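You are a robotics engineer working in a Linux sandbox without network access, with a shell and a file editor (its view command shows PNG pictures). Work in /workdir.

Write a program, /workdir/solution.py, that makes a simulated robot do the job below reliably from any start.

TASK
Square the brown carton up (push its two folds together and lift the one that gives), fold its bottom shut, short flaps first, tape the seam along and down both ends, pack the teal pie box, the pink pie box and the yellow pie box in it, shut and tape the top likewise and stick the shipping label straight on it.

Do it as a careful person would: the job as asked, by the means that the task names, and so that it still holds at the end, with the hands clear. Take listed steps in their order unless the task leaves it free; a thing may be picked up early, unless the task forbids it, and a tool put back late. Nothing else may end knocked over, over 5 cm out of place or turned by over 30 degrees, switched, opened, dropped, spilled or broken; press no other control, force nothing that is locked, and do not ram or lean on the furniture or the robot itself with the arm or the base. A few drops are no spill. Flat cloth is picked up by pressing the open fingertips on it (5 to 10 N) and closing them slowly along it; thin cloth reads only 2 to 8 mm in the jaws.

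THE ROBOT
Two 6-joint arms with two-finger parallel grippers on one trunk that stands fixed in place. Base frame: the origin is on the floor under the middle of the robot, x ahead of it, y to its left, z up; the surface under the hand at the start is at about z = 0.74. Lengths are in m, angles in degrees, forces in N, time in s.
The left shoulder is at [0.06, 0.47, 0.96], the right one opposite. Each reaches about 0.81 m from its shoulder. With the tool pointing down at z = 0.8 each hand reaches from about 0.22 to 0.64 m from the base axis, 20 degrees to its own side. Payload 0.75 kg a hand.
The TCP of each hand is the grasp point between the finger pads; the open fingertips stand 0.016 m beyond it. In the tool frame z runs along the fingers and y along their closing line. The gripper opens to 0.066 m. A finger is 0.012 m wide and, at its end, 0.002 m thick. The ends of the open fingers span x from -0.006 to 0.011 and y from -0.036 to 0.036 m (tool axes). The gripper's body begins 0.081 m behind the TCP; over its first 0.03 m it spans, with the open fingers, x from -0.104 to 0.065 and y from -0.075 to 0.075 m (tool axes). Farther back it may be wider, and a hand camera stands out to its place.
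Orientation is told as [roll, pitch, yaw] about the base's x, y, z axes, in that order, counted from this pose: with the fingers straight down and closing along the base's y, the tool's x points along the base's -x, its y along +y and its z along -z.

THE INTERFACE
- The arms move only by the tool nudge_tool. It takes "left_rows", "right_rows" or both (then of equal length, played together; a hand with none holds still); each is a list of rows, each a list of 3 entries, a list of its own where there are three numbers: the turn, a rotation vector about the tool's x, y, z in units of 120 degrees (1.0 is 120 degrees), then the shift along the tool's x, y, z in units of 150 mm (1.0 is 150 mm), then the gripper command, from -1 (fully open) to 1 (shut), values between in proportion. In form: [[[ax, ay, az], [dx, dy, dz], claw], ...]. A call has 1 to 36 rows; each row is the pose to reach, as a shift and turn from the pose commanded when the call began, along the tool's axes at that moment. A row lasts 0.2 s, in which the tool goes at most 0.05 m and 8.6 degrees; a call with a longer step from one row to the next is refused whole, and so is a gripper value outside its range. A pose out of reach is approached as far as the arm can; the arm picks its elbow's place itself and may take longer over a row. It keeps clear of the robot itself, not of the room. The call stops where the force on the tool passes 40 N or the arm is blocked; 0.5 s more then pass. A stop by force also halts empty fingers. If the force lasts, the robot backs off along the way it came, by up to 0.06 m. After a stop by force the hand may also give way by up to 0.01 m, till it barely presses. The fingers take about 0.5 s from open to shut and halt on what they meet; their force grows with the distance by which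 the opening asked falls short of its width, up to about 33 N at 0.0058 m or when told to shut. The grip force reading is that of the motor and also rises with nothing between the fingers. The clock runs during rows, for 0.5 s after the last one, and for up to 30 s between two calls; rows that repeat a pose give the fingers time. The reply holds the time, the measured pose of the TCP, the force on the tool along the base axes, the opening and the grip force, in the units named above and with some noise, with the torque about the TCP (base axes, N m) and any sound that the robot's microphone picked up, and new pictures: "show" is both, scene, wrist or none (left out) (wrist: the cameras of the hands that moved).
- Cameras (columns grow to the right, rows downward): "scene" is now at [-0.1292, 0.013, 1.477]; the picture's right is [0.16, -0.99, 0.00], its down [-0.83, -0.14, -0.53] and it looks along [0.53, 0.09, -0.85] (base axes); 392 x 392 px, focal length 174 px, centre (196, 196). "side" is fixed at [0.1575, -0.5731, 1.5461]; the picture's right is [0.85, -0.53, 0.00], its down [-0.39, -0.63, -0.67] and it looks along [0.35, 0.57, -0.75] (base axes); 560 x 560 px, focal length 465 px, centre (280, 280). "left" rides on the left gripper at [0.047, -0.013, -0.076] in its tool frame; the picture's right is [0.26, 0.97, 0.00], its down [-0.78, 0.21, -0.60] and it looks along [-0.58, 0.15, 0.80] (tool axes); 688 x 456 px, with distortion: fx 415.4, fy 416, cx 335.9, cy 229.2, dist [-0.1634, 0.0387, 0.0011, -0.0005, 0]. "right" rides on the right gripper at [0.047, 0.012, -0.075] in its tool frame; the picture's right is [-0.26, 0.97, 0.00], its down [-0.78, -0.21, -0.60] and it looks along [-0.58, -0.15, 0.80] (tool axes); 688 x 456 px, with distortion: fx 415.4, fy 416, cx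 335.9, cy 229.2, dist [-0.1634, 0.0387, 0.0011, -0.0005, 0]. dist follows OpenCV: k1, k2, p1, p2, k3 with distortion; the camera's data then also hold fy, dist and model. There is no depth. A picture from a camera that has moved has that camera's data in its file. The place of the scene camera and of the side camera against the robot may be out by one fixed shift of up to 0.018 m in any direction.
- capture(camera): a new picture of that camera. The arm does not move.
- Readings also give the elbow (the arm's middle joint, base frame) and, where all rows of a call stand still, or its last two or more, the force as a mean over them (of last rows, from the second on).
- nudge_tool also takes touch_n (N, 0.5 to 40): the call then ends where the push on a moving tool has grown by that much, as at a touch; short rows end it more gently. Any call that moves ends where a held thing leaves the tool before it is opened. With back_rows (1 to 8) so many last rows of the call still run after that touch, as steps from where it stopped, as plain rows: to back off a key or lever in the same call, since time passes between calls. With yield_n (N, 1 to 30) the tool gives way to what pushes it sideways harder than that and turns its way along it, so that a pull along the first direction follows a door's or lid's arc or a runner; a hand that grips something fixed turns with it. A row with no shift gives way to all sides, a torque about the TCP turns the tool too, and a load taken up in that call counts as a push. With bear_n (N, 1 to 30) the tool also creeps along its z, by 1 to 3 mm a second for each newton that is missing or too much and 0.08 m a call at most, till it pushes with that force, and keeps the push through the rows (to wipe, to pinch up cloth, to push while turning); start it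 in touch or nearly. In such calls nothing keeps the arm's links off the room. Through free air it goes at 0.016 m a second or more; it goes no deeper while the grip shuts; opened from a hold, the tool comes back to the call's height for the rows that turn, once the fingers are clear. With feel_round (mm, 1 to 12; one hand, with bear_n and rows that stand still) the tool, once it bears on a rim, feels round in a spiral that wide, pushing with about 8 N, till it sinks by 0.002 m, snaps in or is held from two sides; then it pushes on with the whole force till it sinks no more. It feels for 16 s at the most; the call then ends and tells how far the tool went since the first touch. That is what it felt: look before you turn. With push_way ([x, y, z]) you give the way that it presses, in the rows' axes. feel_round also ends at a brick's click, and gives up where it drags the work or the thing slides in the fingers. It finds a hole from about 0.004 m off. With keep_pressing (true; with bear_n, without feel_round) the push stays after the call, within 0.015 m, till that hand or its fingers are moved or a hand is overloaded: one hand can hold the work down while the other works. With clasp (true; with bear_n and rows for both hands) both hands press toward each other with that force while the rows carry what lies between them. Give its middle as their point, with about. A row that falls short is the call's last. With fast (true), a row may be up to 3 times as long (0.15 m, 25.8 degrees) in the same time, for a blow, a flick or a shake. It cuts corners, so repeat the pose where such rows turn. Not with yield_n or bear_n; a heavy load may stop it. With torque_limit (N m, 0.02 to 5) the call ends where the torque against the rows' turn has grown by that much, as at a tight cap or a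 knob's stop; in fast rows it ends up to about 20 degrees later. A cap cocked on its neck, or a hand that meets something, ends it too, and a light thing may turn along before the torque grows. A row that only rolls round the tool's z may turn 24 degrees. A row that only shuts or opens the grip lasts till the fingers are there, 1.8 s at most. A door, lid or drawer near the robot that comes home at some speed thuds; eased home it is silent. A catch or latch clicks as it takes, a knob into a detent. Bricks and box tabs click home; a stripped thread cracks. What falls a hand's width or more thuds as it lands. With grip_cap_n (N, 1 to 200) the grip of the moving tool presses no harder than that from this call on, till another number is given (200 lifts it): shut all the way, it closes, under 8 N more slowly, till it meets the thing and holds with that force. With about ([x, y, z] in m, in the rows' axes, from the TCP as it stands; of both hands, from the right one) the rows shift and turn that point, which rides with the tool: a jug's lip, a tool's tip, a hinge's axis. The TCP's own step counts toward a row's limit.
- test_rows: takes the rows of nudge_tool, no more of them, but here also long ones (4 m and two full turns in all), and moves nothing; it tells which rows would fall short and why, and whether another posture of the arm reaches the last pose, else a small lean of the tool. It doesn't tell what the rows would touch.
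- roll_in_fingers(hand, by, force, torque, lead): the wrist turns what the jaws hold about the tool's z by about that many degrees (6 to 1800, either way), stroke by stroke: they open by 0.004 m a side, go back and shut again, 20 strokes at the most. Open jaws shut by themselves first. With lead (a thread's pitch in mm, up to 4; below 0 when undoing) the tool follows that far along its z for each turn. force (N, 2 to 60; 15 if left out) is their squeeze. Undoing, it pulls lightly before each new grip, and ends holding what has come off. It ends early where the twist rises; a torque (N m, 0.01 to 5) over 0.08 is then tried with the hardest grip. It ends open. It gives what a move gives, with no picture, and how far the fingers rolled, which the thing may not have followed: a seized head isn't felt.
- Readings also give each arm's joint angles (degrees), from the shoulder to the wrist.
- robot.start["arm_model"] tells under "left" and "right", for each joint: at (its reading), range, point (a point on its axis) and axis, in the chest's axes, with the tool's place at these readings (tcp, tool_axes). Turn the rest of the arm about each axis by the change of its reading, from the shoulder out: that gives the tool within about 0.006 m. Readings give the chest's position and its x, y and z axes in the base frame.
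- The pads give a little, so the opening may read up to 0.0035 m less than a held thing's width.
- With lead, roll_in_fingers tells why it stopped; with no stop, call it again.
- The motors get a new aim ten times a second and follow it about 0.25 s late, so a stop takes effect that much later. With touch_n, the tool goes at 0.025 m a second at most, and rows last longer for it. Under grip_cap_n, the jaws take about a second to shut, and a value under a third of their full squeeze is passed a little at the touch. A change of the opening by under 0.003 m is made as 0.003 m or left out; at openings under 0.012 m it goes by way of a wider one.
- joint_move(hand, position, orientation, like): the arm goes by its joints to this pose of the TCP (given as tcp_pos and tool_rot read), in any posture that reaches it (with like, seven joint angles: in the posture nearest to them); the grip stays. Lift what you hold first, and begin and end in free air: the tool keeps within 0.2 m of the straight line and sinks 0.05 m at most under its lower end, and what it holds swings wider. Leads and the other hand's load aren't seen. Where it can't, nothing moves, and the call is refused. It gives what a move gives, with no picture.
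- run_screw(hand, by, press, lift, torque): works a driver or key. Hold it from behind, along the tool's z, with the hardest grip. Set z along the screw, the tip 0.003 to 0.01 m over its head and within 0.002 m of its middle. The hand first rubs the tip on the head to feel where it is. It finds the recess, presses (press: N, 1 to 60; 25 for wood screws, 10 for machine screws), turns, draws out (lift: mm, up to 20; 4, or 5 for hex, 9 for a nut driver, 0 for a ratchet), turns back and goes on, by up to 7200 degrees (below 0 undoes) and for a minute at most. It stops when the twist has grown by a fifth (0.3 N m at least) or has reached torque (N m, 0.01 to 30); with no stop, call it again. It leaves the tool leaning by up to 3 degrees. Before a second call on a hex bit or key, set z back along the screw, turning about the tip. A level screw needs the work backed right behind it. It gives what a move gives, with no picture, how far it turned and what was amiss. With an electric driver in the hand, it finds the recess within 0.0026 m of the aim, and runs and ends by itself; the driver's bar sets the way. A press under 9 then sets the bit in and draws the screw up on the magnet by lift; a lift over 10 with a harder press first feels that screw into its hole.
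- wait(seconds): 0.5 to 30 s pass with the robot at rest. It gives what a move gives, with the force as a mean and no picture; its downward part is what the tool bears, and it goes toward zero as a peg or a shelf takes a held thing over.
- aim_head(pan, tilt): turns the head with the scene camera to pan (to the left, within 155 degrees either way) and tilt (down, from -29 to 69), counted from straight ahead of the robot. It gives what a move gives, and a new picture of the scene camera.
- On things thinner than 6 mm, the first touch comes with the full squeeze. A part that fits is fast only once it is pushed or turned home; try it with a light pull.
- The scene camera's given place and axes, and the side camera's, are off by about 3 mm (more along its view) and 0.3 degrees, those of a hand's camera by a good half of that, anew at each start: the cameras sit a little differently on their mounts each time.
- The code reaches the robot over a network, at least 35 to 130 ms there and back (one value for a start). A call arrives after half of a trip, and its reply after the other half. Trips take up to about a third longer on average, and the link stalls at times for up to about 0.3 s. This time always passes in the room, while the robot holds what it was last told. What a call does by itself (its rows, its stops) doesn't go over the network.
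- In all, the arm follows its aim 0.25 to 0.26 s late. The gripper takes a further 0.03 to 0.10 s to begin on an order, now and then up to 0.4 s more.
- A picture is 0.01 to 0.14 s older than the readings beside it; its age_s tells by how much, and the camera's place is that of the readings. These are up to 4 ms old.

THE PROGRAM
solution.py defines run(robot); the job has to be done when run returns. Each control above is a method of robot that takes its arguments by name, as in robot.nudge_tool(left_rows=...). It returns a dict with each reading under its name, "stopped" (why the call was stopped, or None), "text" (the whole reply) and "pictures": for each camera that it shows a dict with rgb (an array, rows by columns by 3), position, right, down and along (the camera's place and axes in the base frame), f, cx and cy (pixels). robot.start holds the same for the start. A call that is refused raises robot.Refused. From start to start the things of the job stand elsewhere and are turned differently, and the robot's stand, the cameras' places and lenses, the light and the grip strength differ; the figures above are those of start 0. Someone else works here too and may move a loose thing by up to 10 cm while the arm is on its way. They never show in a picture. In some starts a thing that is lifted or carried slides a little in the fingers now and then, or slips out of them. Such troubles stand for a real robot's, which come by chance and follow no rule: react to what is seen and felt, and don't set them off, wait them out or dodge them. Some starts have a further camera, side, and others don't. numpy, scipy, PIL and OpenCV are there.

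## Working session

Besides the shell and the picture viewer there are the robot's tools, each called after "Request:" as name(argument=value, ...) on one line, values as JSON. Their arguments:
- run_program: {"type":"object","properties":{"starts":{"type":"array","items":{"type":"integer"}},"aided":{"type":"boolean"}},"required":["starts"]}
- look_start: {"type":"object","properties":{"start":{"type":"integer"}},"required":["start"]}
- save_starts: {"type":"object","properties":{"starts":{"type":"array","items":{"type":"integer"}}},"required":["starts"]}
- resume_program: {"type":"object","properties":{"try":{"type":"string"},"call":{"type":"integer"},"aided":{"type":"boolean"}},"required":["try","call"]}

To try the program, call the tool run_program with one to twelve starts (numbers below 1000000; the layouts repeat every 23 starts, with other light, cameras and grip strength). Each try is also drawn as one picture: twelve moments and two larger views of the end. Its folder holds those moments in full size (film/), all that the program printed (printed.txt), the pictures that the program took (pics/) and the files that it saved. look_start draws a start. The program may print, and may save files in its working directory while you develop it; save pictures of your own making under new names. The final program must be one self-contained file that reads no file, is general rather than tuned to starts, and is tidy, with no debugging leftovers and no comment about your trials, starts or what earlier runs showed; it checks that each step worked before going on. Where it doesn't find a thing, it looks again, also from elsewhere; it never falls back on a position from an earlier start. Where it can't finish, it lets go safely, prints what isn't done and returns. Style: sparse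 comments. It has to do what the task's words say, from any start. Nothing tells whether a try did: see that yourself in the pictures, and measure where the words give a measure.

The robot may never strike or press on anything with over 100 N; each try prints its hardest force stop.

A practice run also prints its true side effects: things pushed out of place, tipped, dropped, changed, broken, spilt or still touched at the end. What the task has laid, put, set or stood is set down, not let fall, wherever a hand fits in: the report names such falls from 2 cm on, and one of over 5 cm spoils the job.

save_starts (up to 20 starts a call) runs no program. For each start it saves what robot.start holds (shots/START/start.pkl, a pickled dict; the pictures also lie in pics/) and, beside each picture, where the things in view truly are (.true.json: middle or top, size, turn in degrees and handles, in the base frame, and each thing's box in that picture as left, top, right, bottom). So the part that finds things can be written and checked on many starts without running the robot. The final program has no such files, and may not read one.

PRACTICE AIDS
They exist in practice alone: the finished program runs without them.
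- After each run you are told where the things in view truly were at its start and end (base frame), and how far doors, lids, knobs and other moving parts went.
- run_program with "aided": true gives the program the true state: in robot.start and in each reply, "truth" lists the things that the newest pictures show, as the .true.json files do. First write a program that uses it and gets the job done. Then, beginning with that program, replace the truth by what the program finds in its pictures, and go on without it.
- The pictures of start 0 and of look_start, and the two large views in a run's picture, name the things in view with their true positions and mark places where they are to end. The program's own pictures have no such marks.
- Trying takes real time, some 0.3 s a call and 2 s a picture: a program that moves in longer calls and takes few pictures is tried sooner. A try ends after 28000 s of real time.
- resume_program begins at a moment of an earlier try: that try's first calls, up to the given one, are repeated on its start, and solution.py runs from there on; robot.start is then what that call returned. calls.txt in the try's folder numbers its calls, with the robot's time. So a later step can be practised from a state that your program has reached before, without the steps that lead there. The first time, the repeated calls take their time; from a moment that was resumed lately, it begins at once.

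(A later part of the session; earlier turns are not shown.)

```bash
cd /workdir && cat src/j_tape.py
```

```text
# ---------------------------------------------------------------- taping

ROLLER = 0.012


class Grip:
    """How the gun sits in the right hand: the fingers' pitch, and the TCP's place along and over the handle."""

    def __init__(self, pitch=55, along=-0.191, over=-0.002):
        self.values = pitch, along, over
        self.R, self.p = from_rpy((0, -pitch, 0)) @ about(Z, 180), np.array([along, 0.033, over])

    def parts(self, aim):
        axes = aim.R @ self.R.T
        return gun_parts(aim.p - axes @ self.p, axes.T)

    def load(self, hand):
        outline = np.concatenate([*gun_parts(ZERO, np.eye(3)), box((-ROLLER, ROLLER), (-ROLLER, 0.03), (-0.026, 0.026))])
        hand.carry(4.5, (outline - self.p) @ self.R, ([-0.13, 0.045, 0] - self.p) @ self.R, -self.p @ self.R)

    def rolling(self, carton, along, height, lean, F=ZERO):
        """The roller's middle over the seam, with the handle leaning ahead."""
        forward, ahead = -Z * cos(lean) - carton.a * sin(lean), carton.a * cos(lean) - Z * sin(lean)
        axes = np.column_stack([forward, -ahead, -carton.far])
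        return Aim(carton.at(along, 0, height) + axes @ self.p, axes @ self.R, 0, F)


def on_gun(gun, along, z=GUN_LEVEL):
    """A point on the line of the lying gun's handle."""
    return np.r_[gun[:2], z] + about(Z, gun[2]) @ [along, 0.033, 0]


def on_handle(gun, roll, lean, along=-0.189, over=0.0):
    R = about(Z, gun[2]) @ about(X, roll) @ from_rpy((0, -lean, 0)) @ about(Z, 180)
    return Aim(on_gun(gun, along, GUN_LEVEL + over), R, 0.04)


def handle_tilts(bot, gun):
    """The fingers' tilts across and along the handle that keep the wrist off its limits and its straight posture."""
    def merit(tilts):
        aim = on_handle(gun, *tilts)
        ease = bot.right.ease([aim.back(by) for by in (0.08, 0.04, 0)] + [aim.up(by) for by in (0.04, 0.08, 0.12)])
        return min(ease, 0.46) - 0.003 * tilts[0] + 0.004 * tilts[1]

    return max(((roll, lean) for roll in (-12, -6, 0, 6, 12) for lean in (25, 20, 15, 10)), key=merit)


def holds_gun(bot):
    return bot.right.w == 0 and 0.017 < bot.right.width < 0.032


def take_gun(bot):
    """Lifts the gun with a grip that lets its nose swing down, which keeps the wrist bent while taping."""
    for _ in range(3):
        find_gun(bot)
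        tilts = handle_tilts(bot, bot.gun)
        aim = on_handle(bot.gun, *tilts)
        bot.travel('right', aim.back(0.1).opened(0.066), [aim.back(0.05), aim, aim.up(0.04), aim.up(0.08), aim.up(0.12)])
        closer = fit(lying_gun, bot.gun, (0.006, 0.006, 2), [bot.view('right')], BROWN, (0.012, 0.006, 0.003))
        if closer.match > 0.4:
            bot.gun = closer.values
            break
    else:
        raise Trouble('the tape gun was not seen from close by')
    aim = on_handle(bot.gun, *tilts)
    bot.go(right=aim.back(0.05))
    bot.go(step=0.015, hold=1, right=aim)
    bot.settle('right', within=0.002)
    bot.grip('right', 0, 4, grip_cap_n=19)
    need(holds_gun(bot), 'the fingers missed the handle of the tape gun')
    if bot.gun_home is None or norm(on_gun(bot.gun, -0.1445) - on_gun(bot.gun_home, -0.1445)) > 0.035:
        bot.gun_home = bot.gun
    bot.lay_gun_back = return_gun
    del bot.things['gun']
    Grip().load(bot.right)
    bot.go(step=0.012, hold=4, right=bot.right.aim.up(0.15))
    bot.grip('right', 0, 2, grip_cap_n=200)


def measure_grip(bot):
    """The cameras tell where the gun has come to rest in the fingers."""
    views = [bot.view('right'), bot.view('scene')]
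    views[0].hidden *= 0
    found = fit(lambda values: Grip(*values).parts(bot.right.now), Grip().values, (8, 0.008, 0.006), views, RED,
                (0.03, 0.015, 0.008, 0.004, 0.002))
    pitch, _, over = found.values
    need(found.match > 0.35 and 40 < pitch < 62 and abs(over) < 0.01, 'the tape gun sits badly in the fingers')
    return Grip(*found.values)


def handle_ends(view):
    """The two ends of the gun's handle, or None if the view doesn't show all of it."""
    count, blobs = cv2.connectedComponents(grown(~grown(view.share(HANDLE) < HANDLE.share, 3), 3).astype(np.uint8))
    for blob in (blobs == i for i in range(1, count)):
        pixels = np.argwhere(blob)[:, ::-1]
        hull = cv2.convexHull(view.on(pixels, GUN_LEVEL)[:, :2].astype(np.float32))
        middle, sizes, angle = cv2.minAreaRect(hull)
        whole = view.inside(pixels).all() and not view.hidden[grown(blob, 2)].any()
        oblong = cv2.contourArea(hull) > 0.83 * np.prod(sizes)
        if whole and oblong and 0.085 < max(sizes) < 0.2 and 0.015 < min(sizes) < 0.05:
            half = heading(angle + 90 * np.argmax(sizes)) * max(sizes) / 2
            return np.r_[middle, GUN_LEVEL] - half, np.r_[middle, GUN_LEVEL] + half


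def find_fallen_gun(bot):
    """The end of the gun's handle, its yaw and the side that its roll lies on: 1 as it should, -1, or 0 if on edge."""
    for x, y in product((0.4, 0.54, 0.3), (-0.5, -0.36, -0.62, -0.22, -0.05)):
        bot.face('right', np.array([x, y, GUN_LEVEL]), 0.44)
        ends = handle_ends(bot.view('right'))
        if ends:
            bot.face('right', np.mean(ends, axis=0), 0.44)
            view = bot.view('right')
            ends = handle_ends(view)
        if ends:
            break
    else:
        raise Trouble('the fallen tape gun was not found')
    coloured = (view.share(RED) > RED.share) > grown(view.silhouette(view.ahead(bot.carton.parts())), 5)
    spots = view.on(np.argwhere(coloured)[:, ::-1], TABLE + 0.055)

    def roll(end, other):
        along, across = np.inner(level(bearing(other - end))[:2], spots - end)
        return across[(abs(along - 0.2) < 0.05) & (abs(across) < 0.1)]

    end, other = max((ends, ends[::-1]), key=lambda pair: len(roll(*pair)))
    need(len(roll(end, other)) > 200, 'the roll of the fallen tape gun was not seen')
    right, left = np.percentile(roll(end, other), (2, 98))
    return end, bearing(other - end), int(np.sign(left + right)) * (max(left, -right) > 0.06)


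def by_handle_end(nose, yaw, side, rise, lean, roll=0):
    """The hand near the end of the handle, which rises from the nose that rests on the table."""
    R = about(heading(yaw), roll) @ leaning(lean, yaw, True, side)
    return Aim(nose + 0.262 * (Z * sin(rise) - heading(yaw) * cos(rise)), R, 0)


def topple_gun(bot, end, yaw):
    roll = end + 0.18 * heading(yaw) + 0.047 * Z
    way = heading(nearest(yaw + 90, bearing(on_gun(bot.gun_home, -0.1) - roll), 180))
    aim = tip(roll, leaning(20, bearing(roll - bot.right.arm.shoulder), True), 0)
    bot.travel('right', aim.moved(0.08 * (Z - way)))
    bot.go(step=0.015, right=aim.moved(-0.08 * way))
    bot.go(step=0.008, right=aim.moved(0.03 * way))
    bot.go(right=bot.right.aim.up(0.1))


def hoist_gun(bot, end, yaw, side):
    """Raises the fallen gun on its nose until it hangs from the end of its handle."""
    hand = bot.right
    nose = np.r_[(end + 0.3065 * heading(yaw))[:2], TABLE + 0.004]
    rising = partial(by_handle_end, nose, yaw, side)

    def lift(roll, lean):
        first = 4.5 + 1.5 * side, lean, roll
        return [rising(*first)] + sweep_of(rising, [first, (75, 20, roll)], 0.012)

    def merit(way):
        room = clearance(hand.balls(hand.posture(way[0])), bot.obstacles('table'))
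        return sum(map(hand.reaches, way[::4])) + min(room, 0.03) * 30 + min(hand.ease(way), 0.4)

    way = max((lift(*tilts) for tilts in product((0, 12, -12, 24, -24), (0, 15, -15, 30, -30))), key=merit)
    bot.travel('right', way[0].back(0.08).opened(0.05), way)
    bot.go(step=0.015, hold=1, right=way[0].opened(0.05))
    bot.settle('right', within=0.003)
    bot.grip('right', 0, 4, grip_cap_n=200)
    need(holds_gun(bot), 'the fingers missed the handle of the fallen tape gun')
    bot.lay_gun_back = lower_gun
    hand.carry(2)
    bot.follow(right=way)
    hand.carry(3.5, box((-0.1, 0.1), (-0.1, 0.1), (-0.27, -0.1)) @ way[-1].R, -0.1 * Z @ way[-1].R)
    bot.go(step=0.012, right=way[-1].up(0.06).moved(0.03 * unit(hand.arm.shoulder - way[-1].p)))


def lower_gun(bot):
    """Lays the hanging gun down in its place, right side up."""
    hand, home = bot.right, bot.gun_home
    lying = partial(by_handle_end, on_gun(home, 0.012, TABLE + 0.004), home[2], 1)
    way = sweep_of(lying, [(75, 35), (45, 15), (6.5, -5)], 0.012)
    bot.travel('right', way[0].up(0.06), way)
    bot.go(step=0.008, right=way[0])
    hand.carry(2)
    bot.follow(right=way[:-4])
    with suppress(Trouble):
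        bot.follow(right=way[-4:])
    hand.carry()
    bot.grip('right', 0.045)
    bot.go(right=hand.aim.back(0.08))


def gun_is_home(bot, middle, yaw):
    home = bot.gun_home
    if abs(nearest(yaw - home[2], 0)) > 15 or norm(middle - on_gun(home, -0.1445)) > 0.03:
        return False
    bot.things['gun'], bot.lay_gun_back = gun_blocks(home), None
    return True


def check_gun(bot):
    find_gun(bot)
    need(gun_is_home(bot, on_gun(bot.gun, -0.1445), bot.gun[2]), 'the tape gun is not back in its place')


def recover_gun(bot):
    """Lays a gun that has slipped out of the fingers back in its place."""
    with suppress(Trouble):
        return check_gun(bot)
    bot.things.pop('gun', None)
    for _ in range(4):
        end, yaw, side = find_fallen_gun(bot)
        if side == 1 and gun_is_home(bot, end + 0.15 * heading(yaw), yaw):
            return
        if side:
            hoist_gun(bot, end, yaw, side)
            lower_gun(bot)
        else:
            topple_gun(bot, end, yaw)
    raise Trouble('the fallen tape gun could not be laid back')


def return_gun(bot, grip=Grip()):
    """Lays the gun where it was taken from; it comes down nose first and levels itself in the fingers."""
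    hand, home = bot.right, bot.gun_home
    if not holds_gun(bot):
        return bot.release('right')
    roll, lean = handle_tilts(bot, home)
    aim = on_handle(home, roll, lean + 3, *grip.values[1:]).opened(0)
    bot.travel('right', aim.up(0.16), [aim.up(0.08), aim.up(0.04), aim, aim.back(0.04), aim.back(0.08)])
    bot.go(step=0.02, right=aim.up(0.13))
    hand.weight = 2
    bot.go(step=0.008, right=aim.up(0.02))
    hand.carry()
    with suppress(Trouble):
        bot.go(step=0.005, hold=1, right=aim.up(0.003))
    bot.grip('right', 0.04)
    bot.go(right=hand.aim.back(0.08))
    bot.things['gun'] = gun_blocks(home)
    check_gun(bot)


def fetch_gun(bot, tries=3):
    """Brings the gun over the carton while the left hand stays where it is; returns how it sits in the fingers."""
    course = [Grip().rolling(bot.carton, *key)
              for key in ((-0.14, 0.035, 0), (-0.12, -0.05, -12), (0, 0.015, 10), (0.12, -0.05, 60))]
    holding = bot.left.aim
    try:
        take_gun(bot)
        bot.travel('right', course[0], course)
        bot.settle('right', limit=0.03)
        return measure_grip(bot)
    except Trouble as trouble:
        return_gun(bot)
        need(tries > 1 and not bot.lay_gun_back, str(trouble))
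        bot.go(left=holding)
        return fetch_gun(bot, tries - 1)


def steadying(carton, down=0.0):
    return tip(carton.at(0.03, 0.058, 0.005), leaning(48, carton.yaw + 102, True), 0.05, -down * Z)


def run_tape(bot, grip):
    """Rolls up one end, along the seam and down the other end; the corners are rounded in the air."""
    carton = bot.carton
    wall, top = LONG / 2 + BOARD + ROLLER, BOARD / 2 + ROLLER
    roller = partial(grip.rolling, carton)

    def roll_end(end, start, stop, lean):
        """The gun twists in the fingers as it is pressed on; the wrist makes up for that."""
        force, holding = -4.4 * end * carton.a, bot.left.aim
        first, last = (roller(end * wall, height, lean, force) for height in (start, stop))
        twist = spin(np.copysign(0.07, np.cross(first.R[:, 2], first.R @ bot.right.point) @ force))
        first, last = (replace(aim, R=aim.R @ twist) for aim in (first, last))
        low = first.up(-0.008)
        bot.go(step=0.015, right=low.pushing().moved(0.022 * end * carton.a))
        bot.settle('right', limit=0.03)
        bot.go(step=0.004, hold=1, right=low.pushing(0.3 * force), left=holding.pushing(holding.F - 0.5 * force))
        [inward] = bot.touch(right=low.up(-bot.right.beyond(first)[2]))
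        bot.go(step=0.004, hold=2, right=last.moved(inward))
        bot.go(turn=3, hold=1, right=roller(end * (wall + 0.005), stop, lean), left=holding)

    bot.go(right=roller(-wall - 0.02, -0.01, -5))
    leans = [lean for lean in (-12, -9, -6) if bot.right.reaches(roller(-wall - 0.005, -0.008, lean), 0.3)]
    roll_end(-1, -0.054, -0.008, min(leans, default=-3))
    bot.go(step=0.008, right=roller(-wall - 0.006, top + 0.014, 0))
    bot.go(step=0.008, right=roller(-0.097, top + 0.012, 0))
    bot.settle('right', limit=0.03)
    [down] = bot.touch(right=roller(-0.097, top, 0, -5 * Z))
    force = 0.4 * carton.a - 5.3 * Z
    bot.go(step=0.006, turn=3, right=roller(0, top, 10, force).moved(down))
    bot.withdraw(0.015, left=0.015 * Z)
    bot.go(left=steadying(carton).up(0.03))
    bot.go(left=steadying(carton))
    bot.go(hold=1, left=steadying(carton, 10))
    bot.go(step=0.006, hold=1, right=roller(0.098, top, 10, force).moved(down))
    bot.go(right=roller(0.1, top + 0.008, 10).moved(down))
    bot.go(step=0.008, turn=5, right=roller(wall + 0.014, top + 0.006, 58).moved(down))
    roll_end(1, -0.014, -0.06, 62)
    away = [(0.005, -0.06, 62), (0.015, -0.058, 55), (0.03, -0.056, 40), (0.055, -0.04, 30), (0.07, 0, 25),
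            (0.07, 0.04, 25), (0.04, 0.09, 20)]
    bot.follow(right=sweep_of(lambda out, *rest: roller(wall + out, *rest), away, 0.01, 3))
    bot.withdraw(0.03, left=0.02 * Z)
    bot.go(left=bot.left.aim.moved(0.06 * Z + 0.12 * heading(carton.yaw - 60)), right=roller(0.05, 0.13, 10))


def taped(bot):
    """Looks whether the tape holds the flaps and runs along the whole seam and down both ends."""
    views = look(bot, *HANDS)
    carton = bot.carton
    if max(carton.flaps[FAR], carton.flaps[NEAR]) < 75:
        return False
    bot.face('right', carton.at(-LONG / 2, 0, -0.03), 0.25, 70, 32)
    views.append(bot.view('right'))
    spots = [(carton.at(along, 0, BOARD / 2), Z) for along in np.linspace(-0.093, 0.093, 19)]
    spots += [(carton.at(end * (LONG / 2 + BOARD), 0, -down), end * carton.a)
              for end in (-1, 1) for down in (0.014, 0.028, 0.042)]
    if not all(any(view.stripe(TAPE, *spot, carton.far) for view in views) for spot in spots):
        return False
    bot.carton = carton.with_flaps(90, 90, 90, 90)
    return True


def shut_and_tape(bot):
    if not bot.carton.shut:
        shut_long_flaps(bot)
    elif taped(bot):
        return
    else:
        hold_flaps(bot)
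        look(bot, 'right')
    grip = fetch_gun(bot)
    grip.load(bot.right)
    try:
        still_there(bot)
        run_tape(bot, grip)
    finally:
        return_gun(bot, grip)
    need(taped(bot), 'the tape is not complete')
```

```bash
cd /workdir && sed 's/  */ /g' runs/111_start121/log.txt | tail -120 | cut -c1-220; ls runs/111_start121/v | tail -60 | tr '\n' ' '
```

```text
c434 look open_for_packing s0.80 | exp 372 -34 -0.96 92 -48 0 0 0 | got 372 -34 -0.93 92 -48 0 0 0 | true 372 -35 -0.93 93 -45 -1 0.70 -0 1.00
c434 inside ['teal', 'pink'] [[51, 0, 23], [-54, 2, 23]]
c436 find yellow 525 219 85 m0.49 | err -17 0 -0.24
c436 FIT l [ 0.5247 0.2192 85.3537 0. ] sd [0.0011 0.0011 0.3409 0.001 ] m0.49 n 20 0.0s
c436 FIT l [ 0.513 0.2219 85.2823 1. ] sd [0.0011 0.0011 0.3522 0.001 ] m0.47 n 18 0.0s
c436 KEEP open_for_packing real 1052
c446 find yellow 542 218 85 m1.00 | err 0 -1 -0.07
c446 FIT l [ 0.5417 0.2182 85.4938 0. ] sd [0.001 0.0005 0.161 0.001 ] m1.00 n 48 0.0s
c446 FIT l [ 0.5351 0.2205 85.5445 1. ] sd [0.001 0.0009 0.1821 0.001 ] m0.48 n 21 0.0s
c448 FIT l [ 0.5415 0.2157 85.8431 0. ] sd [0.0009 0.0009 0.255 0.001 ] m1.00 n 35 0.0s
c454 shifted 0.027
c458 TROUBLE open_for_packing the carton has been moved [2391, 2352, 1344]
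c468 look open_for_packing s0.81 | exp 372 -34 -0.93 92 -48 0 0 0 | got 375 -34 -1 92 -48 0 0 0 | true 375 -36 -1 93 -45 -1 0.70 -0 1.00
c473 look pack_pies s0.80 | exp 375 -34 -1 92 -48 0 0 0 | got 374 -34 -1 92 -48 0 0 0 | true 375 -36 -1 93 -45 -1 0.70 -0 1.00
c473 inside ['teal', 'pink'] [[72, 2, 23], [-78, 3, 23]]
c475 find yellow 525 217 85 m0.43 | err -17 1 -0.50
c475 FIT l [ 0.525 0.2173 85.0913 0. ] sd [0.0011 0.0011 0.3452 0.001 ] m0.45 n 19 0.0s
c475 FIT l [ 0.5133 0.22 85.1933 1. ] sd [0.0011 0.0011 0.3317 0.001 ] m0.46 n 18 0.0s
c475 KEEP open_for_packing real 1120
c486 find yellow 542 216 85 m1.00 | err 0 -1 -0.13
c486 FIT l [ 0.5415 0.216 85.425 0. ] sd [0.001 0.0005 0.1627 0.001 ] m1.00 n 48 0.0s
c486 FIT l [ 0.5349 0.2186 85.4477 1. ] sd [0.001 0.0009 0.1829 0.001 ] m0.48 n 21 0.0s
c488 FIT l [ 0.541 0.2143 85.71 0. ] sd [0.0009 0.0009 0.2534 0.001 ] m1.00 n 35 0.0s
c512 look open_for_packing s0.82 | exp 374 -34 -1 92 -48 0 0 0 | got 375 -34 -1 92 -48 0 0 0 | true 375 -36 -1 93 -45 -1 0.70 -0 1.00
c512 inside ['teal', 'pink', 'yellow'] [[75, 3, 23], [-79, 2, 23], [0, 1, 20]]
c512 KEEP pack_pies real 1189
c517 look ready_top s0.82 | exp 375 -34 -1 92 -48 0 0 0 | got 375 -34 -1 92 -48 0 0 0 | true 375 -36 -1 93 -45 -1 0.70 -0 1.00
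c538 look ready_top s0.80 | exp 375 -34 -1 92 -6 0 0 0 | got 375 -36 -1 92 -6 0 2 0 | true 374 -35 -1 93 -7 0.80 0.70 -0 1.00
c554 look ready_top s0.81 | exp 397 -114 -30 92 -6 0 2 0 | got 394 -109 -28 93 -6 2 2 0 | true 392 -109 -28 93 -6 0.80 0.70 -0 1.00
c554 KEEP ready_top real 1281
c560 LAG -8
c561 LAG -3
c570 look top_shorts s0.88,0.88 | exp 394 -109 152 93 2 -6 66 66 | got 393 -108 151 92 0 -6 58 64 | true 392 -108 151 93 0.30 -6 62 64 1.00
c570 KEEP top_shorts real 1324
c591 look shut_tape2 s0.93 | exp 393 -108 151 92 90 -6 89 89 | got 391 -109 151 93 90 -4 89 89 | true 392 -108 151 93 90 -6 90 90 1.00
c605 look shut_tape2 s0.97 | exp 391 -109 151 93 90 90 90 90 | got 391 -107 151 93 88 90 89 89 | true 392 -108 151 93 90 90 90 90 1.00
c607 find gun 696 -590 -10 m0.64 | err None
c609 FIT r [ 0.6934 -0.5867 -9.7952] sd [0.001 0.0011 0.1571] m0.75 n 45 0.0s
c620 FIT rs [55.1101 -0.1809 -0.0017] sd [0.5261 0.0018 0.0007] m0.43 n 39 0.0s
c621 shifted 0.009
c626 TEXT ['heard: rip']
c626 touch {'r': 12.9}
c632 TEXT ['heard: snap, rip']
c634 touch {'r': -9.6}
c635 TEXT ['heard: snap']
c643 TEXT ['heard: rip']
c649 touch {'r': 14.6}
c664 find gun 694 -587 -10 m0.67 | err 263 -304 118
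c669 look shut_tape2 s0.76,0.91 | exp 391 -107 151 93 88 90 89 89 | got 394 -109 152 92 52 50 89 89 | true 393 -109 151 93 53 52 89 89 1.00
c669 taped False
c669 TROUBLE shut_tape2 the tape is not complete [2176]
c676 look shut_tape2 s0.91 | exp 394 -109 152 92 52 50 89 89 | got 393 -109 152 92 52 50 89 89 | true 393 -109 151 93 53 52 89 89 1.00
c692 look shut_tape2 s0.95 | exp 393 -109 152 92 90 50 89 89 | got 393 -110 151 93 90 50 89 89 | true 392 -110 150 93 90 52 90 90 1.00
c706 look shut_tape2 s0.96 | exp 393 -110 151 93 90 90 90 90 | got 391 -109 150 93 88 90 89 89 | true 392 -110 150 93 90 90 90 90 1.00
c708 find gun 694 -587 -10 m0.65 | err 2 -3 -0.27
c710 FIT r [ 0.6912 -0.5841 -9.1954] sd [0.001 0.0011 0.155 ] m0.80 n 48 0.0s
c719 FIT rs [54.9809 -0.192 -0.0016] sd [0.4477 0.0013 0.0007] m0.50 n 52 0.1s
c720 shifted 0.013
c725 TEXT ['heard: rip']
c725 touch {'r': 16.5}
c731 touch {'r': -3.5}
c732 TEXT ['heard: snap']
c746 TEXT ['heard: rip']
c746 touch {'r': 13.1}
c749 TEXT ['heard: snap']
c761 find gun 681 -587 -10 m0.69 | err 1 -2 0.12
c766 look shut_tape2 s0.75,0.91 | exp 391 -109 150 93 88 90 89 89 | got 394 -111 151 92 54 50 89 89 | true 392 -111 151 93 53 52 89 89 1.00
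c766 taped False
c766 TROUBLE shut_tape2 the tape is not complete [2176]
c773 look shut_tape2 s0.90 | exp 394 -111 151 92 54 50 89 89 | got 394 -111 151 92 52 50 89 89 | true 392 -111 151 93 53 52 89 89 1.00
c791 look shut_tape2 s0.95 | exp 394 -111 151 92 90 50 89 89 | got 392 -112 149 93 90 50 89 89 | true 391 -111 149 93 90 52 90 90 1.00
c805 look shut_tape2 s0.95 | exp 392 -112 149 93 90 90 90 90 | got 390 -111 149 93 88 90 89 89 | true 391 -112 149 93 90 90 90 90 1.00
c807 find gun 681 -587 -10 m0.66 | err 2 -3 0.13
c809 FIT r [ 0.6787 -0.5847 -9.9272] sd [0.001 0.0011 0.1546] m0.77 n 46 0.0s
c820 FIT rs [55.4205 -0.1918 -0.0012] sd [0.457 0.0013 0.0007] m0.41 n 39 0.1s
c821 shifted 0.014
c828 TEXT ['heard: rip']
c828 touch {'r': 14.5}
c834 touch {'r': -3.5}
c835 TEXT ['heard: snap']
c850 TEXT ['heard: rip']
c850 touch {'r': 12.7}
c853 TEXT ['heard: snap']
c865 find gun 680 -588 -10 m0.69 | err 1 -3 0.12
c870 look shut_tape2 s0.76,0.90 | exp 390 -111 149 93 88 90 89 89 | got 393 -113 150 92 54 50 89 89 | true 392 -113 149 93 53 52 89 89 1.00
c870 taped False
c870 TROUBLE shut_tape2 the tape is not complete [2176]
c877 look shut_tape2 s0.91 | exp 393 -113 150 92 54 50 89 89 | got 393 -113 150 92 52 50 89 89 | true 392 -113 149 93 53 52 89 89 1.00
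c895 look shut_tape2 s0.95 | exp 393 -113 150 92 90 50 89 89 | got 391 -113 148 92 90 50 89 89 | true 390 -113 148 93 90 52 90 90 1.00
c909 look shut_tape2 s0.96 | exp 391 -113 148 92 90 90 90 90 | got 390 -112 148 93 88 90 89 89 | true 390 -114 148 93 90 90 90 90 1.00
c911 find gun 681 -588 -10 m0.68 | err 2 -3 0.18
c913 FIT r [ 0.6777 -0.5851 -9.836 ] sd [0.001 0.0011 0.1564] m0.79 n 45 0.0s
c922 FIT rs [54.0426 -0.1849 -0.0023] sd [0.506 0.0016 0.0006] m0.46 n 40 0.1s
c923 shifted 0.005
c928 TEXT ['heard: rip']
c928 touch {'r': 13.3}
c929 TEXT ['heard: rip']
c935 TEXT ['heard: snap, rip']
c935 touch {'r': -10.7}
c936 TEXT ['heard: rip, rip']
c940 TEXT ['heard: rip']
c943 TEXT ['heard: rip, rip, rip']
c950 TEXT ['heard: rip']
c950 touch {'r': 8.8}
c953 TEXT ['heard: snap']
c965 find gun 691 -589 -10 m0.67 | err 2 -2 0.04
c970 look shut_tape2 s0.91 | exp 390 -112 148 93 88 90 89 89 | got 393 -115 148 92 88 90 89 89 | true 391 -115 148 93 90 90 90 90 1.00
c972 taped False
c972 TROUBLE shut_tape2 the tape is not complete [2176]
c979 look shut_tape2 s0.91 | exp 393 -115 148 92 88 90 89 89 | got 393 -115 148 92 88 90 89 89 | true 391 -115 148 93 90 90 90 90 1.00
c984 look shut_tape2 s0.91 | exp 393 -115 148 92 88 90 89 89 | got 393 -115 148 92 88 90 89 89 | true 391 -115 148 93 90 90 90 90 1.00
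c986 taped False
c994 look shut_tape2 s0.96 | exp 393 -115 148 92 90 90 90 90 | got 391 -113 148 93 90 90 89 89 | true 391 -115 148 93 90 90 90 90 1.00
c996 find gun 691 -590 -10 m0.66 | err 2 -3 0.01
c998 FIT r [ 0.6885 -0.5861 -9.8181] sd [0.0011 0.0011 0.1609] m0.71 n 40 0.0s
c1007 FIT rs [55.0142 -0.1902 -0.0011] sd [0.4948 0.0016 0.0005] m0.43 n 40 0.1s
c1008 shifted 0.021
c1008 GUN TROUBLE the carton has been moved
c1016 find gun 678 -585 -10 m0.70 | err 1 -3 -0.32
c1016 TROUBLE shut_tape2 the carton has been moved [2172, 1344]
0706_shut_tape2_right.pkl 0708_shut_tape2_right.pkl 0710_shut_tape2_right.pkl 0718_shut_tape2_right.pkl 0719_shut_tape2_scene.pkl 0720_shut_tape2_scene.pkl 0761_shut_tape2_right.pkl 0764_shut_tape2_scene.pkl 0765_shut_tape2_left.pkl 0766_shut_tape2_right.pkl 0771_shut_tape2_scene.pkl 0772_shut_tape2_left.pkl 0773_shut_tape2_right.pkl 0775_shut_tape2_scene.pkl 0790_shut_tape2_scene.pkl 0791_shut_tape2_left.pkl 0804_shut_tape2_scene.pkl 0805_shut_tape2_right.pkl 0807_shut_tape2_right.pkl 0809_shut_tape2_right.pkl 0819_shut_tape2_right.pkl 0820_shut_tape2_scene.pkl 0821_shut_tape2_scene.pkl 0865_shut_tape2_right.pkl 0868_shut_tape2_scene.pkl 0869_shut_tape2_left.pkl 0870_shut_tape2_right.pkl 0875_shut_tape2_scene.pkl 0876_shut_tape2_left.pkl 0877_shut_tape2_right.pkl 0879_shut_tape2_scene.pkl 0894_shut_tape2_scene.pkl 0895_shut_tape2_left.pkl 0908_shut_tape2_scene.pkl 0909_shut_tape2_right.pkl 0911_shut_tape2_right.pkl 0913_shut_tape2_right.pkl 0921_shut_tape2_right.pkl 0922_shut_tape2_scene.pkl 0923_shut_tape2_scene.pkl 0965_shut_tape2_right.pkl 0968_shut_tape2_scene.pkl 0969_shut_tape2_left.pkl 0970_shut_tape2_right.pkl 0972_shut_tape2_right.pkl 0977_shut_tape2_scene.pkl 0978_shut_tape2_left.pkl 0979_shut_tape2_right.pkl 0982_shut_tape2_scene.pkl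 0983_shut_tape2_left.pkl 0984_shut_tape2_right.pkl 0986_shut_tape2_right.pkl 0993_shut_tape2_scene.pkl 0994_shut_tape2_right.pkl 0996_shut_tape2_right.pkl 0998_shut_tape2_right.pkl 1006_shut_tape2_right.pkl 1007_shut_tape2_scene.pkl 1008_shut_tape2_scene.pkl 1016_shut_tape2_right.pkl 
```

```bash
cd /workdir && cat mv.sh; sed 's/  */ /g' runs/111_start121/log.txt | head -95 | grep -v FIT | cut -c1-200 | tail -60; sed -n '/^c6[2-5][0-9]/p' runs/111_start121/moves.txt | head -40 | cut -c1-260
```

```text
#!/bin/sh
# mv.sh RUN from to : compact moves
python3 - "$@" <<'P'
import sys,re,glob
d=glob.glob('/workdir/runs/%s*'%sys.argv[1])[0]; a,b=int(sys.argv[2]),int(sys.argv[3])
for l in open(d+'/moves.txt'):
    n=int(l.split()[0])
    if a<=n<=b:
        ln=re.findall(r'\d+',l[l.index('['):l.index(']')]); r=l[l.index(']')+1:]
        r=re.sub(r'F\[(.*?)\]',lambda m:'F'+','.join('%.0f'%float(x) for x in m[1].split(',')),r); r=re.sub(r'\[(.*?)\]',lambda m:','.join('%.0f'%(1e3*float(x)) for x in m[1].split(',')),r); r=re.sub(r'w0\.0(\d\d)(\d)',lambda m:'w%d'%round(int(m[1]+m[2])/10),r)
        if len(sys.argv)<5: r=re.sub(r' q\S+','',r)
        print(n,'L'+([x for x in ln if int(x)>1050] or ln or ['?'])[-1],r.strip())
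P
c55 find yellow 541 218 86 m0.57 | err -0 -1 -0.03
c57 find label 606 201 -11 | err -5 -0 0.44
c57 KEEP find_things real 89
c62 touch {'l': -0.2, 'r': -0.4}
c72 look square_up s0.96 | exp 486 -75 -90 2 | got 487 -76 -90 2 | true 488 -75 -90 2 1.00
c81 touch {'l': 2.2, 'r': 2.1}
c112 look square_up s0.84 | exp 487 -76 -90 56 | got 490 -73 -90 62 | true 489 -73 -90 61 1.00
c119 look square_up s0.84 | exp 489 -155 -90 62 | got 492 -147 -90 50 | true 491 -147 -90 50 1.00
c139 look square_up s0.78 | exp 492 -147 -90 76 | got 495 -142 -89 76 | true 494 -142 -89 76 1.00
c139 KEEP square_up real 246
c157 look turn_over s0.68 | exp 421 -125 90 76 0 0 0 0 | got 425 -130 90 75 0 2 0 2 | true 427 -130 90 76 -1 0 0 1 1.00
c157 KEEP turn_over real 288
c172 LAG 4
c173 LAG -14
c184 look bottom_shorts s0.76 | exp 425 -149 90 90 0 2 66 2 | got 417 -139 91 87 0 2 70 2 | true 418 -139 91 87 -2 0 70 1 1.00
c193 LAG -12
c194 LAG -18
c205 look bottom_shorts s0.71,0.71 | exp 417 -139 91 87 0 2 70 53 | got 420 -140 93 87 0 0 66 48 | true 420 -140 93 87 -1 -1 66 49 1.00
c205 KEEP bottom_shorts real 421
c220 look bring_to_work s0.83 | exp 397 -114 150 87 0 0 66 48 | got 401 -115 150 87 0 0 66 48 | true 399 -115 150 87 -1 -0.50 66 49 1.00
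c220 KEEP bring_to_work real 446
c241 look shut_tape s0.90 | exp 401 -115 150 87 90 0 89 89 | got 395 -119 149 88 90 0 89 89 | true 396 -118 150 87 90 -1.00 90 90 1.00
c254 look shut_tape s0.81 | exp 395 -119 149 88 90 90 90 90 | got 396 -117 148 88 88 90 89 89 | true 395 -117 149 87 90 90 90 90 1.00
c256 find gun 684 -571 -7 m0.69 | err None
c276 touch {'r': 10.8}
c277 TEXT ['heard: rip']
c281 TEXT ['heard: rip']
c284 touch {'r': -15.4}
c285 TEXT ['heard: rip, rip, rip']
c292 TEXT ['heard: rip, rip, rip']
c297 TEXT ['heard: rip']
c298 TEXT ['heard: rip']
c298 touch {'r': 12.3}
c301 TEXT ['heard: snap']
c313 find gun 696 -590 -10 m0.65 | err 242 -262 104
c318 look shut_tape s0.86 | exp 396 -117 148 88 88 90 89 89 | got 412 -123 152 87 88 90 89 89 | true 411 -123 152 87 90 90 90 90 1.00
c320 taped True
c320 KEEP shut_tape real 796
c343 look turn_back s0.84 | exp 401 -110 69 93 0 0 0 0 | got 406 -112 68 93 2 -2 0 2 | true 405 -110 69 93 1.00 -0.60 0.70 -0 1.00
c343 KEEP turn_back real 863
c348 look pack_pies s0.83 | exp 406 -112 68 93 2 -2 0 2 | got 406 -112 68 93 2 -2 0 2 | true 405 -110 69 93 1.00 -0.60 0.70 -0 1.00
c348 inside [] []
c350 find teal 382 230 86 m1.00 | err -0 -1 -0.05
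c350 find pink 461 224 86 m0.96 | err -2 -1 -0.03
c350 find yellow 541 218 86 m0.69 | err -1 -1 -0.04
c363 look open_for_packing s0.82 | exp 371 -40 0 93 2 -2 0 2 | got 373 -39 -0.18 92 2 -2 0 0 | true 373 -39 -0.16 93 1 -0.60 0.70 -0 1.00
c382 look open_for_packing s0.79 | exp 373 -39 -0.18 92 -50 -2 0 0 | got 374 -33 -0.53 92 -48 0 0 0 | true 374 -35 -0.45 93 -45 -1 0.70 -0 1.00
c382 KEEP open_for_packing real 952
c384 find teal 382 231 86 m0.98 | err -0 -1 -0.06
c384 find pink 462 227 86 m0.90 | err -1 1 0.19
c384 find yellow None m0.39 | err None
c409 look open_for_packing s0.79 | exp 374 -33 -0.53 92 -48 0 0 0 | got 372 -34 -0.96 92 -48 0 0 0 | true 372 -35 -0.93 93 -45 -1 0.70 -0 1.00
c409 inside ['teal'] [[52, 0, 23]]
c411 find pink 461 224 86 m0.71 | err -2 -1 0.06
c411 find yellow 541 218 85 m0.63 | err -1 -1 -0.19
c411 KEEP open_for_packing real 1005
c413 find pink 462 225 85 m1.00 | err -1 -0 -0.10
c413 find yellow 542 220 86 m0.93 | err 1 1 0.36
c434 look open_for_packing s0.80 | exp 372 -34 -0.96 92 -48 0 0 0 | got 372 -34 -0.93 92 -48 0 0 0 | true 372 -35 -0.93 93 -45 -1 0.70 -0 1.00
c434 inside ['teal', 'pink'] [[51, 0, 23], [-54, 2, 23]]
```

```bash
cd /workdir && cat dev/hooks.py; ls dev
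```

```text
# ======================= DEV HOOKS =======================
import pickle, time, glob, os, traceback
np.set_printoptions(precision=4, suppress=True, linewidth=200)
DRY = globals().get('DRY', False)
_LOG = open('log.txt', 'w'); _CALLS = open('moves.txt', 'w')
FRESH = set(); QUIET = [0]; SCORES = []; LASTFIT = [None]; NC = [0]; LAST = [None]; TRUTH = {}; T0 = time.time(); TAG = ['start']
def log(*a): print('c%d' % NC[0], *a, file=_LOG, flush=True)
class Spy:
    def __init__(s, r): s.r = r; s.start = r.start; s.Refused = r.Refused
    def __getattr__(s, k):
        def f(**a):
            try: rep = getattr(s.r, k)(**a)
            except s.r.Refused as e: NC[0] += 1; log('REFUSED', k, e); raise
            NC[0] += 1; LAST[0] = rep
            if k == 'nudge_tool' and TAG[0] != 'calibrate' and not DRY: print(NC[0], [f.lineno for f in traceback.extract_stack()[-7:-1] if f.name not in ('call', 'send', 'run', 'follow', 'go')], *['%s %s F%s w%.4f q%s' % (h[0], rep[h + '_tcp_pos'], rep[h + '_wrist_force'], rep[h + '_width'], ','.join('%.0f' % x for x in np.delete(rep[h + '_joint angles'], 2))) for h in HANDS if h + '_rows' in a], file=_CALLS, flush=True)
            if rep.get('stopped'): log('STOP', rep['stopped'])
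            extra = [l for l in rep['text'].split('\n') if l and not l.startswith(('left', 'right', 'chest', 'head', 't:', 'pictures', 'stop'))]
            if extra and k != 'capture': log('  TEXT', [e[:150] for e in extra])
            if k == 'capture':
                T = {}
                for t in rep.get('truth', []): T.setdefault(t['name'].replace('brown carton', 'C').strip(), []).append(t)
                al=getattr(BOTS[0],'align',None)
                for t in sum(T.values(),[]) if al else []:
                    if 'centre' in t: t['centre']=about(Z,al[1])@(t['centre']-al[0])+al[2]
                    if 'yaw' in t: t['yaw']+=al[1]
                TRUTH.update(T); FRESH.update(T); s.seen = T
            return rep
        return f
_snap = Bot.snap
BOTS = [None]
def snap(self, name):
    BOTS[0] = self
    v = _snap(self, name)
    if not DRY:
        os.makedirs('v', exist_ok=True); d = dict(v.__dict__); d['rgb'] = cv2.imencode('.png', v.rgb)[1]; d.pop('hidden')
        pickle.dump(dict(view=d, truth=self.robot.seen, white=self.white, carton=self.carton and self.carton.values), open('v/%04d_%s_%s.pkl' % (NC[0], TAG[0], name), 'wb'))
    return v
Bot.snap = snap
def pack_state(o):
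    if isinstance(o, (Hand, Arm, Lying, Standing, View)) or type(o).__name__ in ('Grip',): return ('@', type(o).__name__, pack_state(o.__dict__))
    if isinstance(o, dict): return {k: pack_state(v) for k, v in o.items()}
    return o
def unpack_state(o):
    if isinstance(o, tuple) and len(o) == 3 and isinstance(o[0], str) and o[0] == '@':
        c = globals()[o[1]]; x = c.__new__(c); x.__dict__.update(unpack_state(o[2])); return x
    if isinstance(o, dict): return {k: unpack_state(v) for k, v in o.items()}
    return o
def keep(bot, name):
    if name == 'calibrate' and 'C' in TRUTH: t = TRUTH['C'][0]; bot.align = np.r_[t['centre'][:2], 0], bot.carton.yaw - t['yaw'], np.r_[bot.carton.values[:2], 0]
    log('KEEP', name, 'real %.0f' % (time.time() - T0))
    pickle.dump((NC[0], pack_state({k: v for k, v in bot.__dict__.items() if k not in ('robot', 'left', 'right')})), open(name + '.state', 'wb'))
def restore(robot, run, name):
    n, d = pickle.load(open(glob.glob('/workdir/runs/%s*/%s.state' % (run, name))[0], 'rb')); NC[0] = n
    bot = Bot.__new__(Bot); bot.__dict__.update(unpack_state(d)); bot.left, bot.right = bot.hands['left'], bot.hands['right']; bot.robot = robot
    return bot
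_fit = fit
def fit(shape, guess, spread, views, *a, **k):
    t = time.time(); f = _fit(shape, guess, spread, views, *a, **k)
    LASTFIT[0] = f
    QUIET[0] or log('  FIT', ''.join(v.name[0] for v in views), f.values[:8].round(4), 'sd', f.doubt[:8].round(4) if len(guess) < 9 else '', 'm%.2f n %d %.1fs' % (f.match, f.count, time.time() - t)); return f
def true_carton(bot):
    """(x, y, yaw, corner, flaps) as the truth has it, in the terms of bot.carton."""
    T = {k[1:].strip(): v[0] for k, v in TRUTH.items() if k[0] == 'C' and k in FRESH}
    walls = [T[k]['now'] for k in ('left wall', 'right wall') if k in T] or [180 - T[k]['now'] for k in ('back wall',) if k in T]
    if not walls: return None
    th = np.mean(walls); e = np.array([-cos(th), sin(th), 0]); A, B = [], []
    M = {'': -0.0765 * e, 'back wall': 0.0765 * e, 'left wall': X * 0.1067, 'right wall': -X * 0.1067}
    for k, m in M.items():
        if k in T: A.append(m); B.append(T[k]['centre'])
        for end, sg in (('top', 1), ('bottom', -1)):
            f = (k.split()[0] if k else 'front') + ' %s flap' % end
            if f in T:
                an = T[f]['now']; lg = k in ('', 'back wall'); n = unit(m * Y) if lg else np.sign(m[0]) * np.array([sin(th), cos(th), 0])
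                A.append(m + Z * sg * ((0.0505 if lg else 0.0465) + 0.038 * cos(an)) - n * 0.038 * sin(an)); B.append(T[f]['centre'])
    if len(A) < 4: return None
    A, B = np.array(A), np.array(B); R = Rotation.align_vectors(B - B.mean(0), A - A.mean(0))[0].as_matrix(); c = B.mean(0) - R @ A.mean(0)
    fl = lambda w, end: T.get('%s %s flap' % (w, end), {}).get('now', np.nan)
    if abs(R[2, 2]) < 0.9: p = c + R @ M['']; return np.r_[p[:2], nearest(bearing(-R[:, 0]), -90), th, R[2, 1]]
    end = 'bottom' if R[2, 2] < 0 else 'top'; inv = R[2, 2] < 0
    s = Standing(*c[:2], bearing(R[:, 0]), th if inv else 180 - th, *[fl(w, end) for w in (('back', 'front') if inv else ('front', 'back')) + ('left', 'right')], inverted=inv)
    return np.r_[s.facing(bot.carton.yaw).values, abs(R[2, 2])]
def short(v): return None if v is None else ' '.join('%.0f' % (x * (1000 if i < 2 else 1)) if abs(x) > 1 or i < 2 or x == 0 else '%.2f' % x for i, x in enumerate(v))
_look = look; _refit = refit; _misfit = misfit; _find = find; _touch = Bot.touch; _need = need
def refit(views, guess):
    QUIET[0] = 1; s, c = _refit(views, guess); QUIET[0] = 0; SCORES.append('%.2f' % s); return s, c
def look(bot, *n, **k):
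    SCORES.clear(); FRESH.clear(); old = bot.carton.values
    try: return _look(bot, *n, **k)
    finally: log('look', TAG[0], 's' + ','.join(SCORES), '| exp', short(old), '| got', short(bot.carton.values), '| true', DRY or short(true_carton(bot)))
_shifted = shifted
def shifted(*a):
    m = _shifted(*a); m > 0.002 and log('  shifted %.3f' % m); return m
def find(view, kind, *a):
    QUIET[0] = 1; r = _find(view, kind, *a); QUIET[0] = 0; t = None
    if kind is GUN and 'red tape gun' in FRESH: e = TRUTH['red tape gun'][0]; t = np.r_[(e['centre'] + about(Z, e['yaw']) @ [.1425, -.05, 0])[:2], e['yaw']]
    if kind in PIES.values() and 'pie box' in FRESH and r is not None: e = min(TRUTH['pie box'], key=lambda e: norm(r[:2] - e['centre'][:2])); t = np.r_[e['centre'][:2], nearest(e['yaw'], r[2], 180)]
    log('find', next((k for k, x in dict(PIES, gun=GUN, flat=FLAT).items() if x is kind), 'other'), short(r), 'm%.2f' % (LASTFIT[0].match if LASTFIT[0] else 0), '| err', None if t is None or r is None else short(r - t)); return r
def touch(self, *a, **k):
    r = _touch(self, *a, **k); log('  touch', {n[0]: round(float(o @ unit(k[n].F)) * 1e3, 1) for n, o in zip(k, r)}); return r
Bot.touch = touch
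_taped = taped; _look_inside = look_inside; _return_gun = return_gun
def taped(bot):
    r = _taped(bot); log('taped', r); return r
def look_inside(bot):
    _look_inside(bot); C = bot.carton
    log('inside', bot.packed, [[int(1e3 * (t['centre'] - C.at(0, 0, -HEIGHT)) @ e) for e in (C.a, C.far, Z)] for t in TRUTH.get('pie box', []) if not DRY and norm((t['centre'] - C.top)[:2]) < .12])
def return_gun(bot, *a):
    import sys; e = sys.exc_info()[1]
    if e: log('GUN TROUBLE', str(e)[:100])
    _return_gun(bot, *a)
_lot = label_on_top
def label_on_top(bot):
    r = _lot(bot); C = bot.carton; t = TRUTH.get('shipping label', [None])[0]
    r and log('on top', short(r), '| true', t and not DRY and short([(t['centre'] - C.top) @ C.a, (t['centre'] - C.top) @ C.far, nearest(t['yaw'] + 90 - C.yaw, 0, 180)])); return r
_lof = label_on_feeder
def label_on_feeder(view, spot):
    QUIET[0] = 1; r = _lof(view, spot); QUIET[0] = 0; t = None
    if 'shipping label' in FRESH: e = TRUTH['shipping label'][0]; t = np.r_[(e['centre'] - heading(e['yaw'] + 90) * 0.057)[:2], e['yaw'] + 90]
    log('find label', short(r), '| err', None if t is None or r is None else short(r - t)); return r
_crease = crease
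def crease(bot, aims, angles):
    _fo = bot.follow
    def follow(*a, **k):
        _fo(*a, **k); DRY or log('LAG %.0f' % (1e3 * (bot.left.beyond(bot.left.aim) - bot.right.beyond(bot.right.aim)) @ bot.carton.a))
    bot.follow = follow
    try: _crease(bot, aims, angles)
    finally: del bot.follow
_mlab = measure_label
def measure_label(bot, skew):
    r = _mlab(bot, skew); f = LASTFIT[0]; DRY or log('HANG', skew, '%.1f %.0f m%.2f' % (r[0], r[1] * 1e3, f.match)); return r
agg.py
base.py
bench.py
best.txt
body.py
bot2.py
bot3.py
cal1.py
cal2.py
cal3.py
cal4.py
cal5.py
dry.py
dry2.py
dryhooks.py
drytruth.txt
e1.py
e10.py
e11.py
e12.py
e13.py
e14.py
e15.py
e16.py
e17.py
e18.py
e19.py
e2.py
e20.py
e21.py
e22.py
e23.py
e24.py
e25.py
e26.py
e27.py
e28.py
e29.py
e3.py
e30.py
e31.py
e32.py
e33.py
e34.py
e35.py
e36.py
e37.py
e38.py
e39.py
e4.py
e40.py
e41.py
e42.py
e43.py
e44.py
e45.py
e46.py
e47.py
e48.py
e49.py
e5.py
e50.py
e6.py
e7.py
e8.py
e9.py
ed.py
ends.py
fin.py
fin2.py
geo.py
gun.py
guns.py
hooks.py
id4.py
ident.py
ident2.py
ident3.py
j.py
kin.py
l.py
labels.py
lay.py
layouts.pkl
lib.py
lk.py
lv.py
m1.py
m2.py
mont.py
moved.py
ortho.py
p.py
pies.py
plan1.py
plan2.py
plan3.py
plan4.py
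probe.py
r.py
raw.py
rel.py
roller.py
side.py
skew.py
st.py
stripes.py
t.py
t10.py
t7.py
t9.py
takes.py
tops.py
track.py
tracks.py
truths.py
vis.py
walls.py
x.py
```

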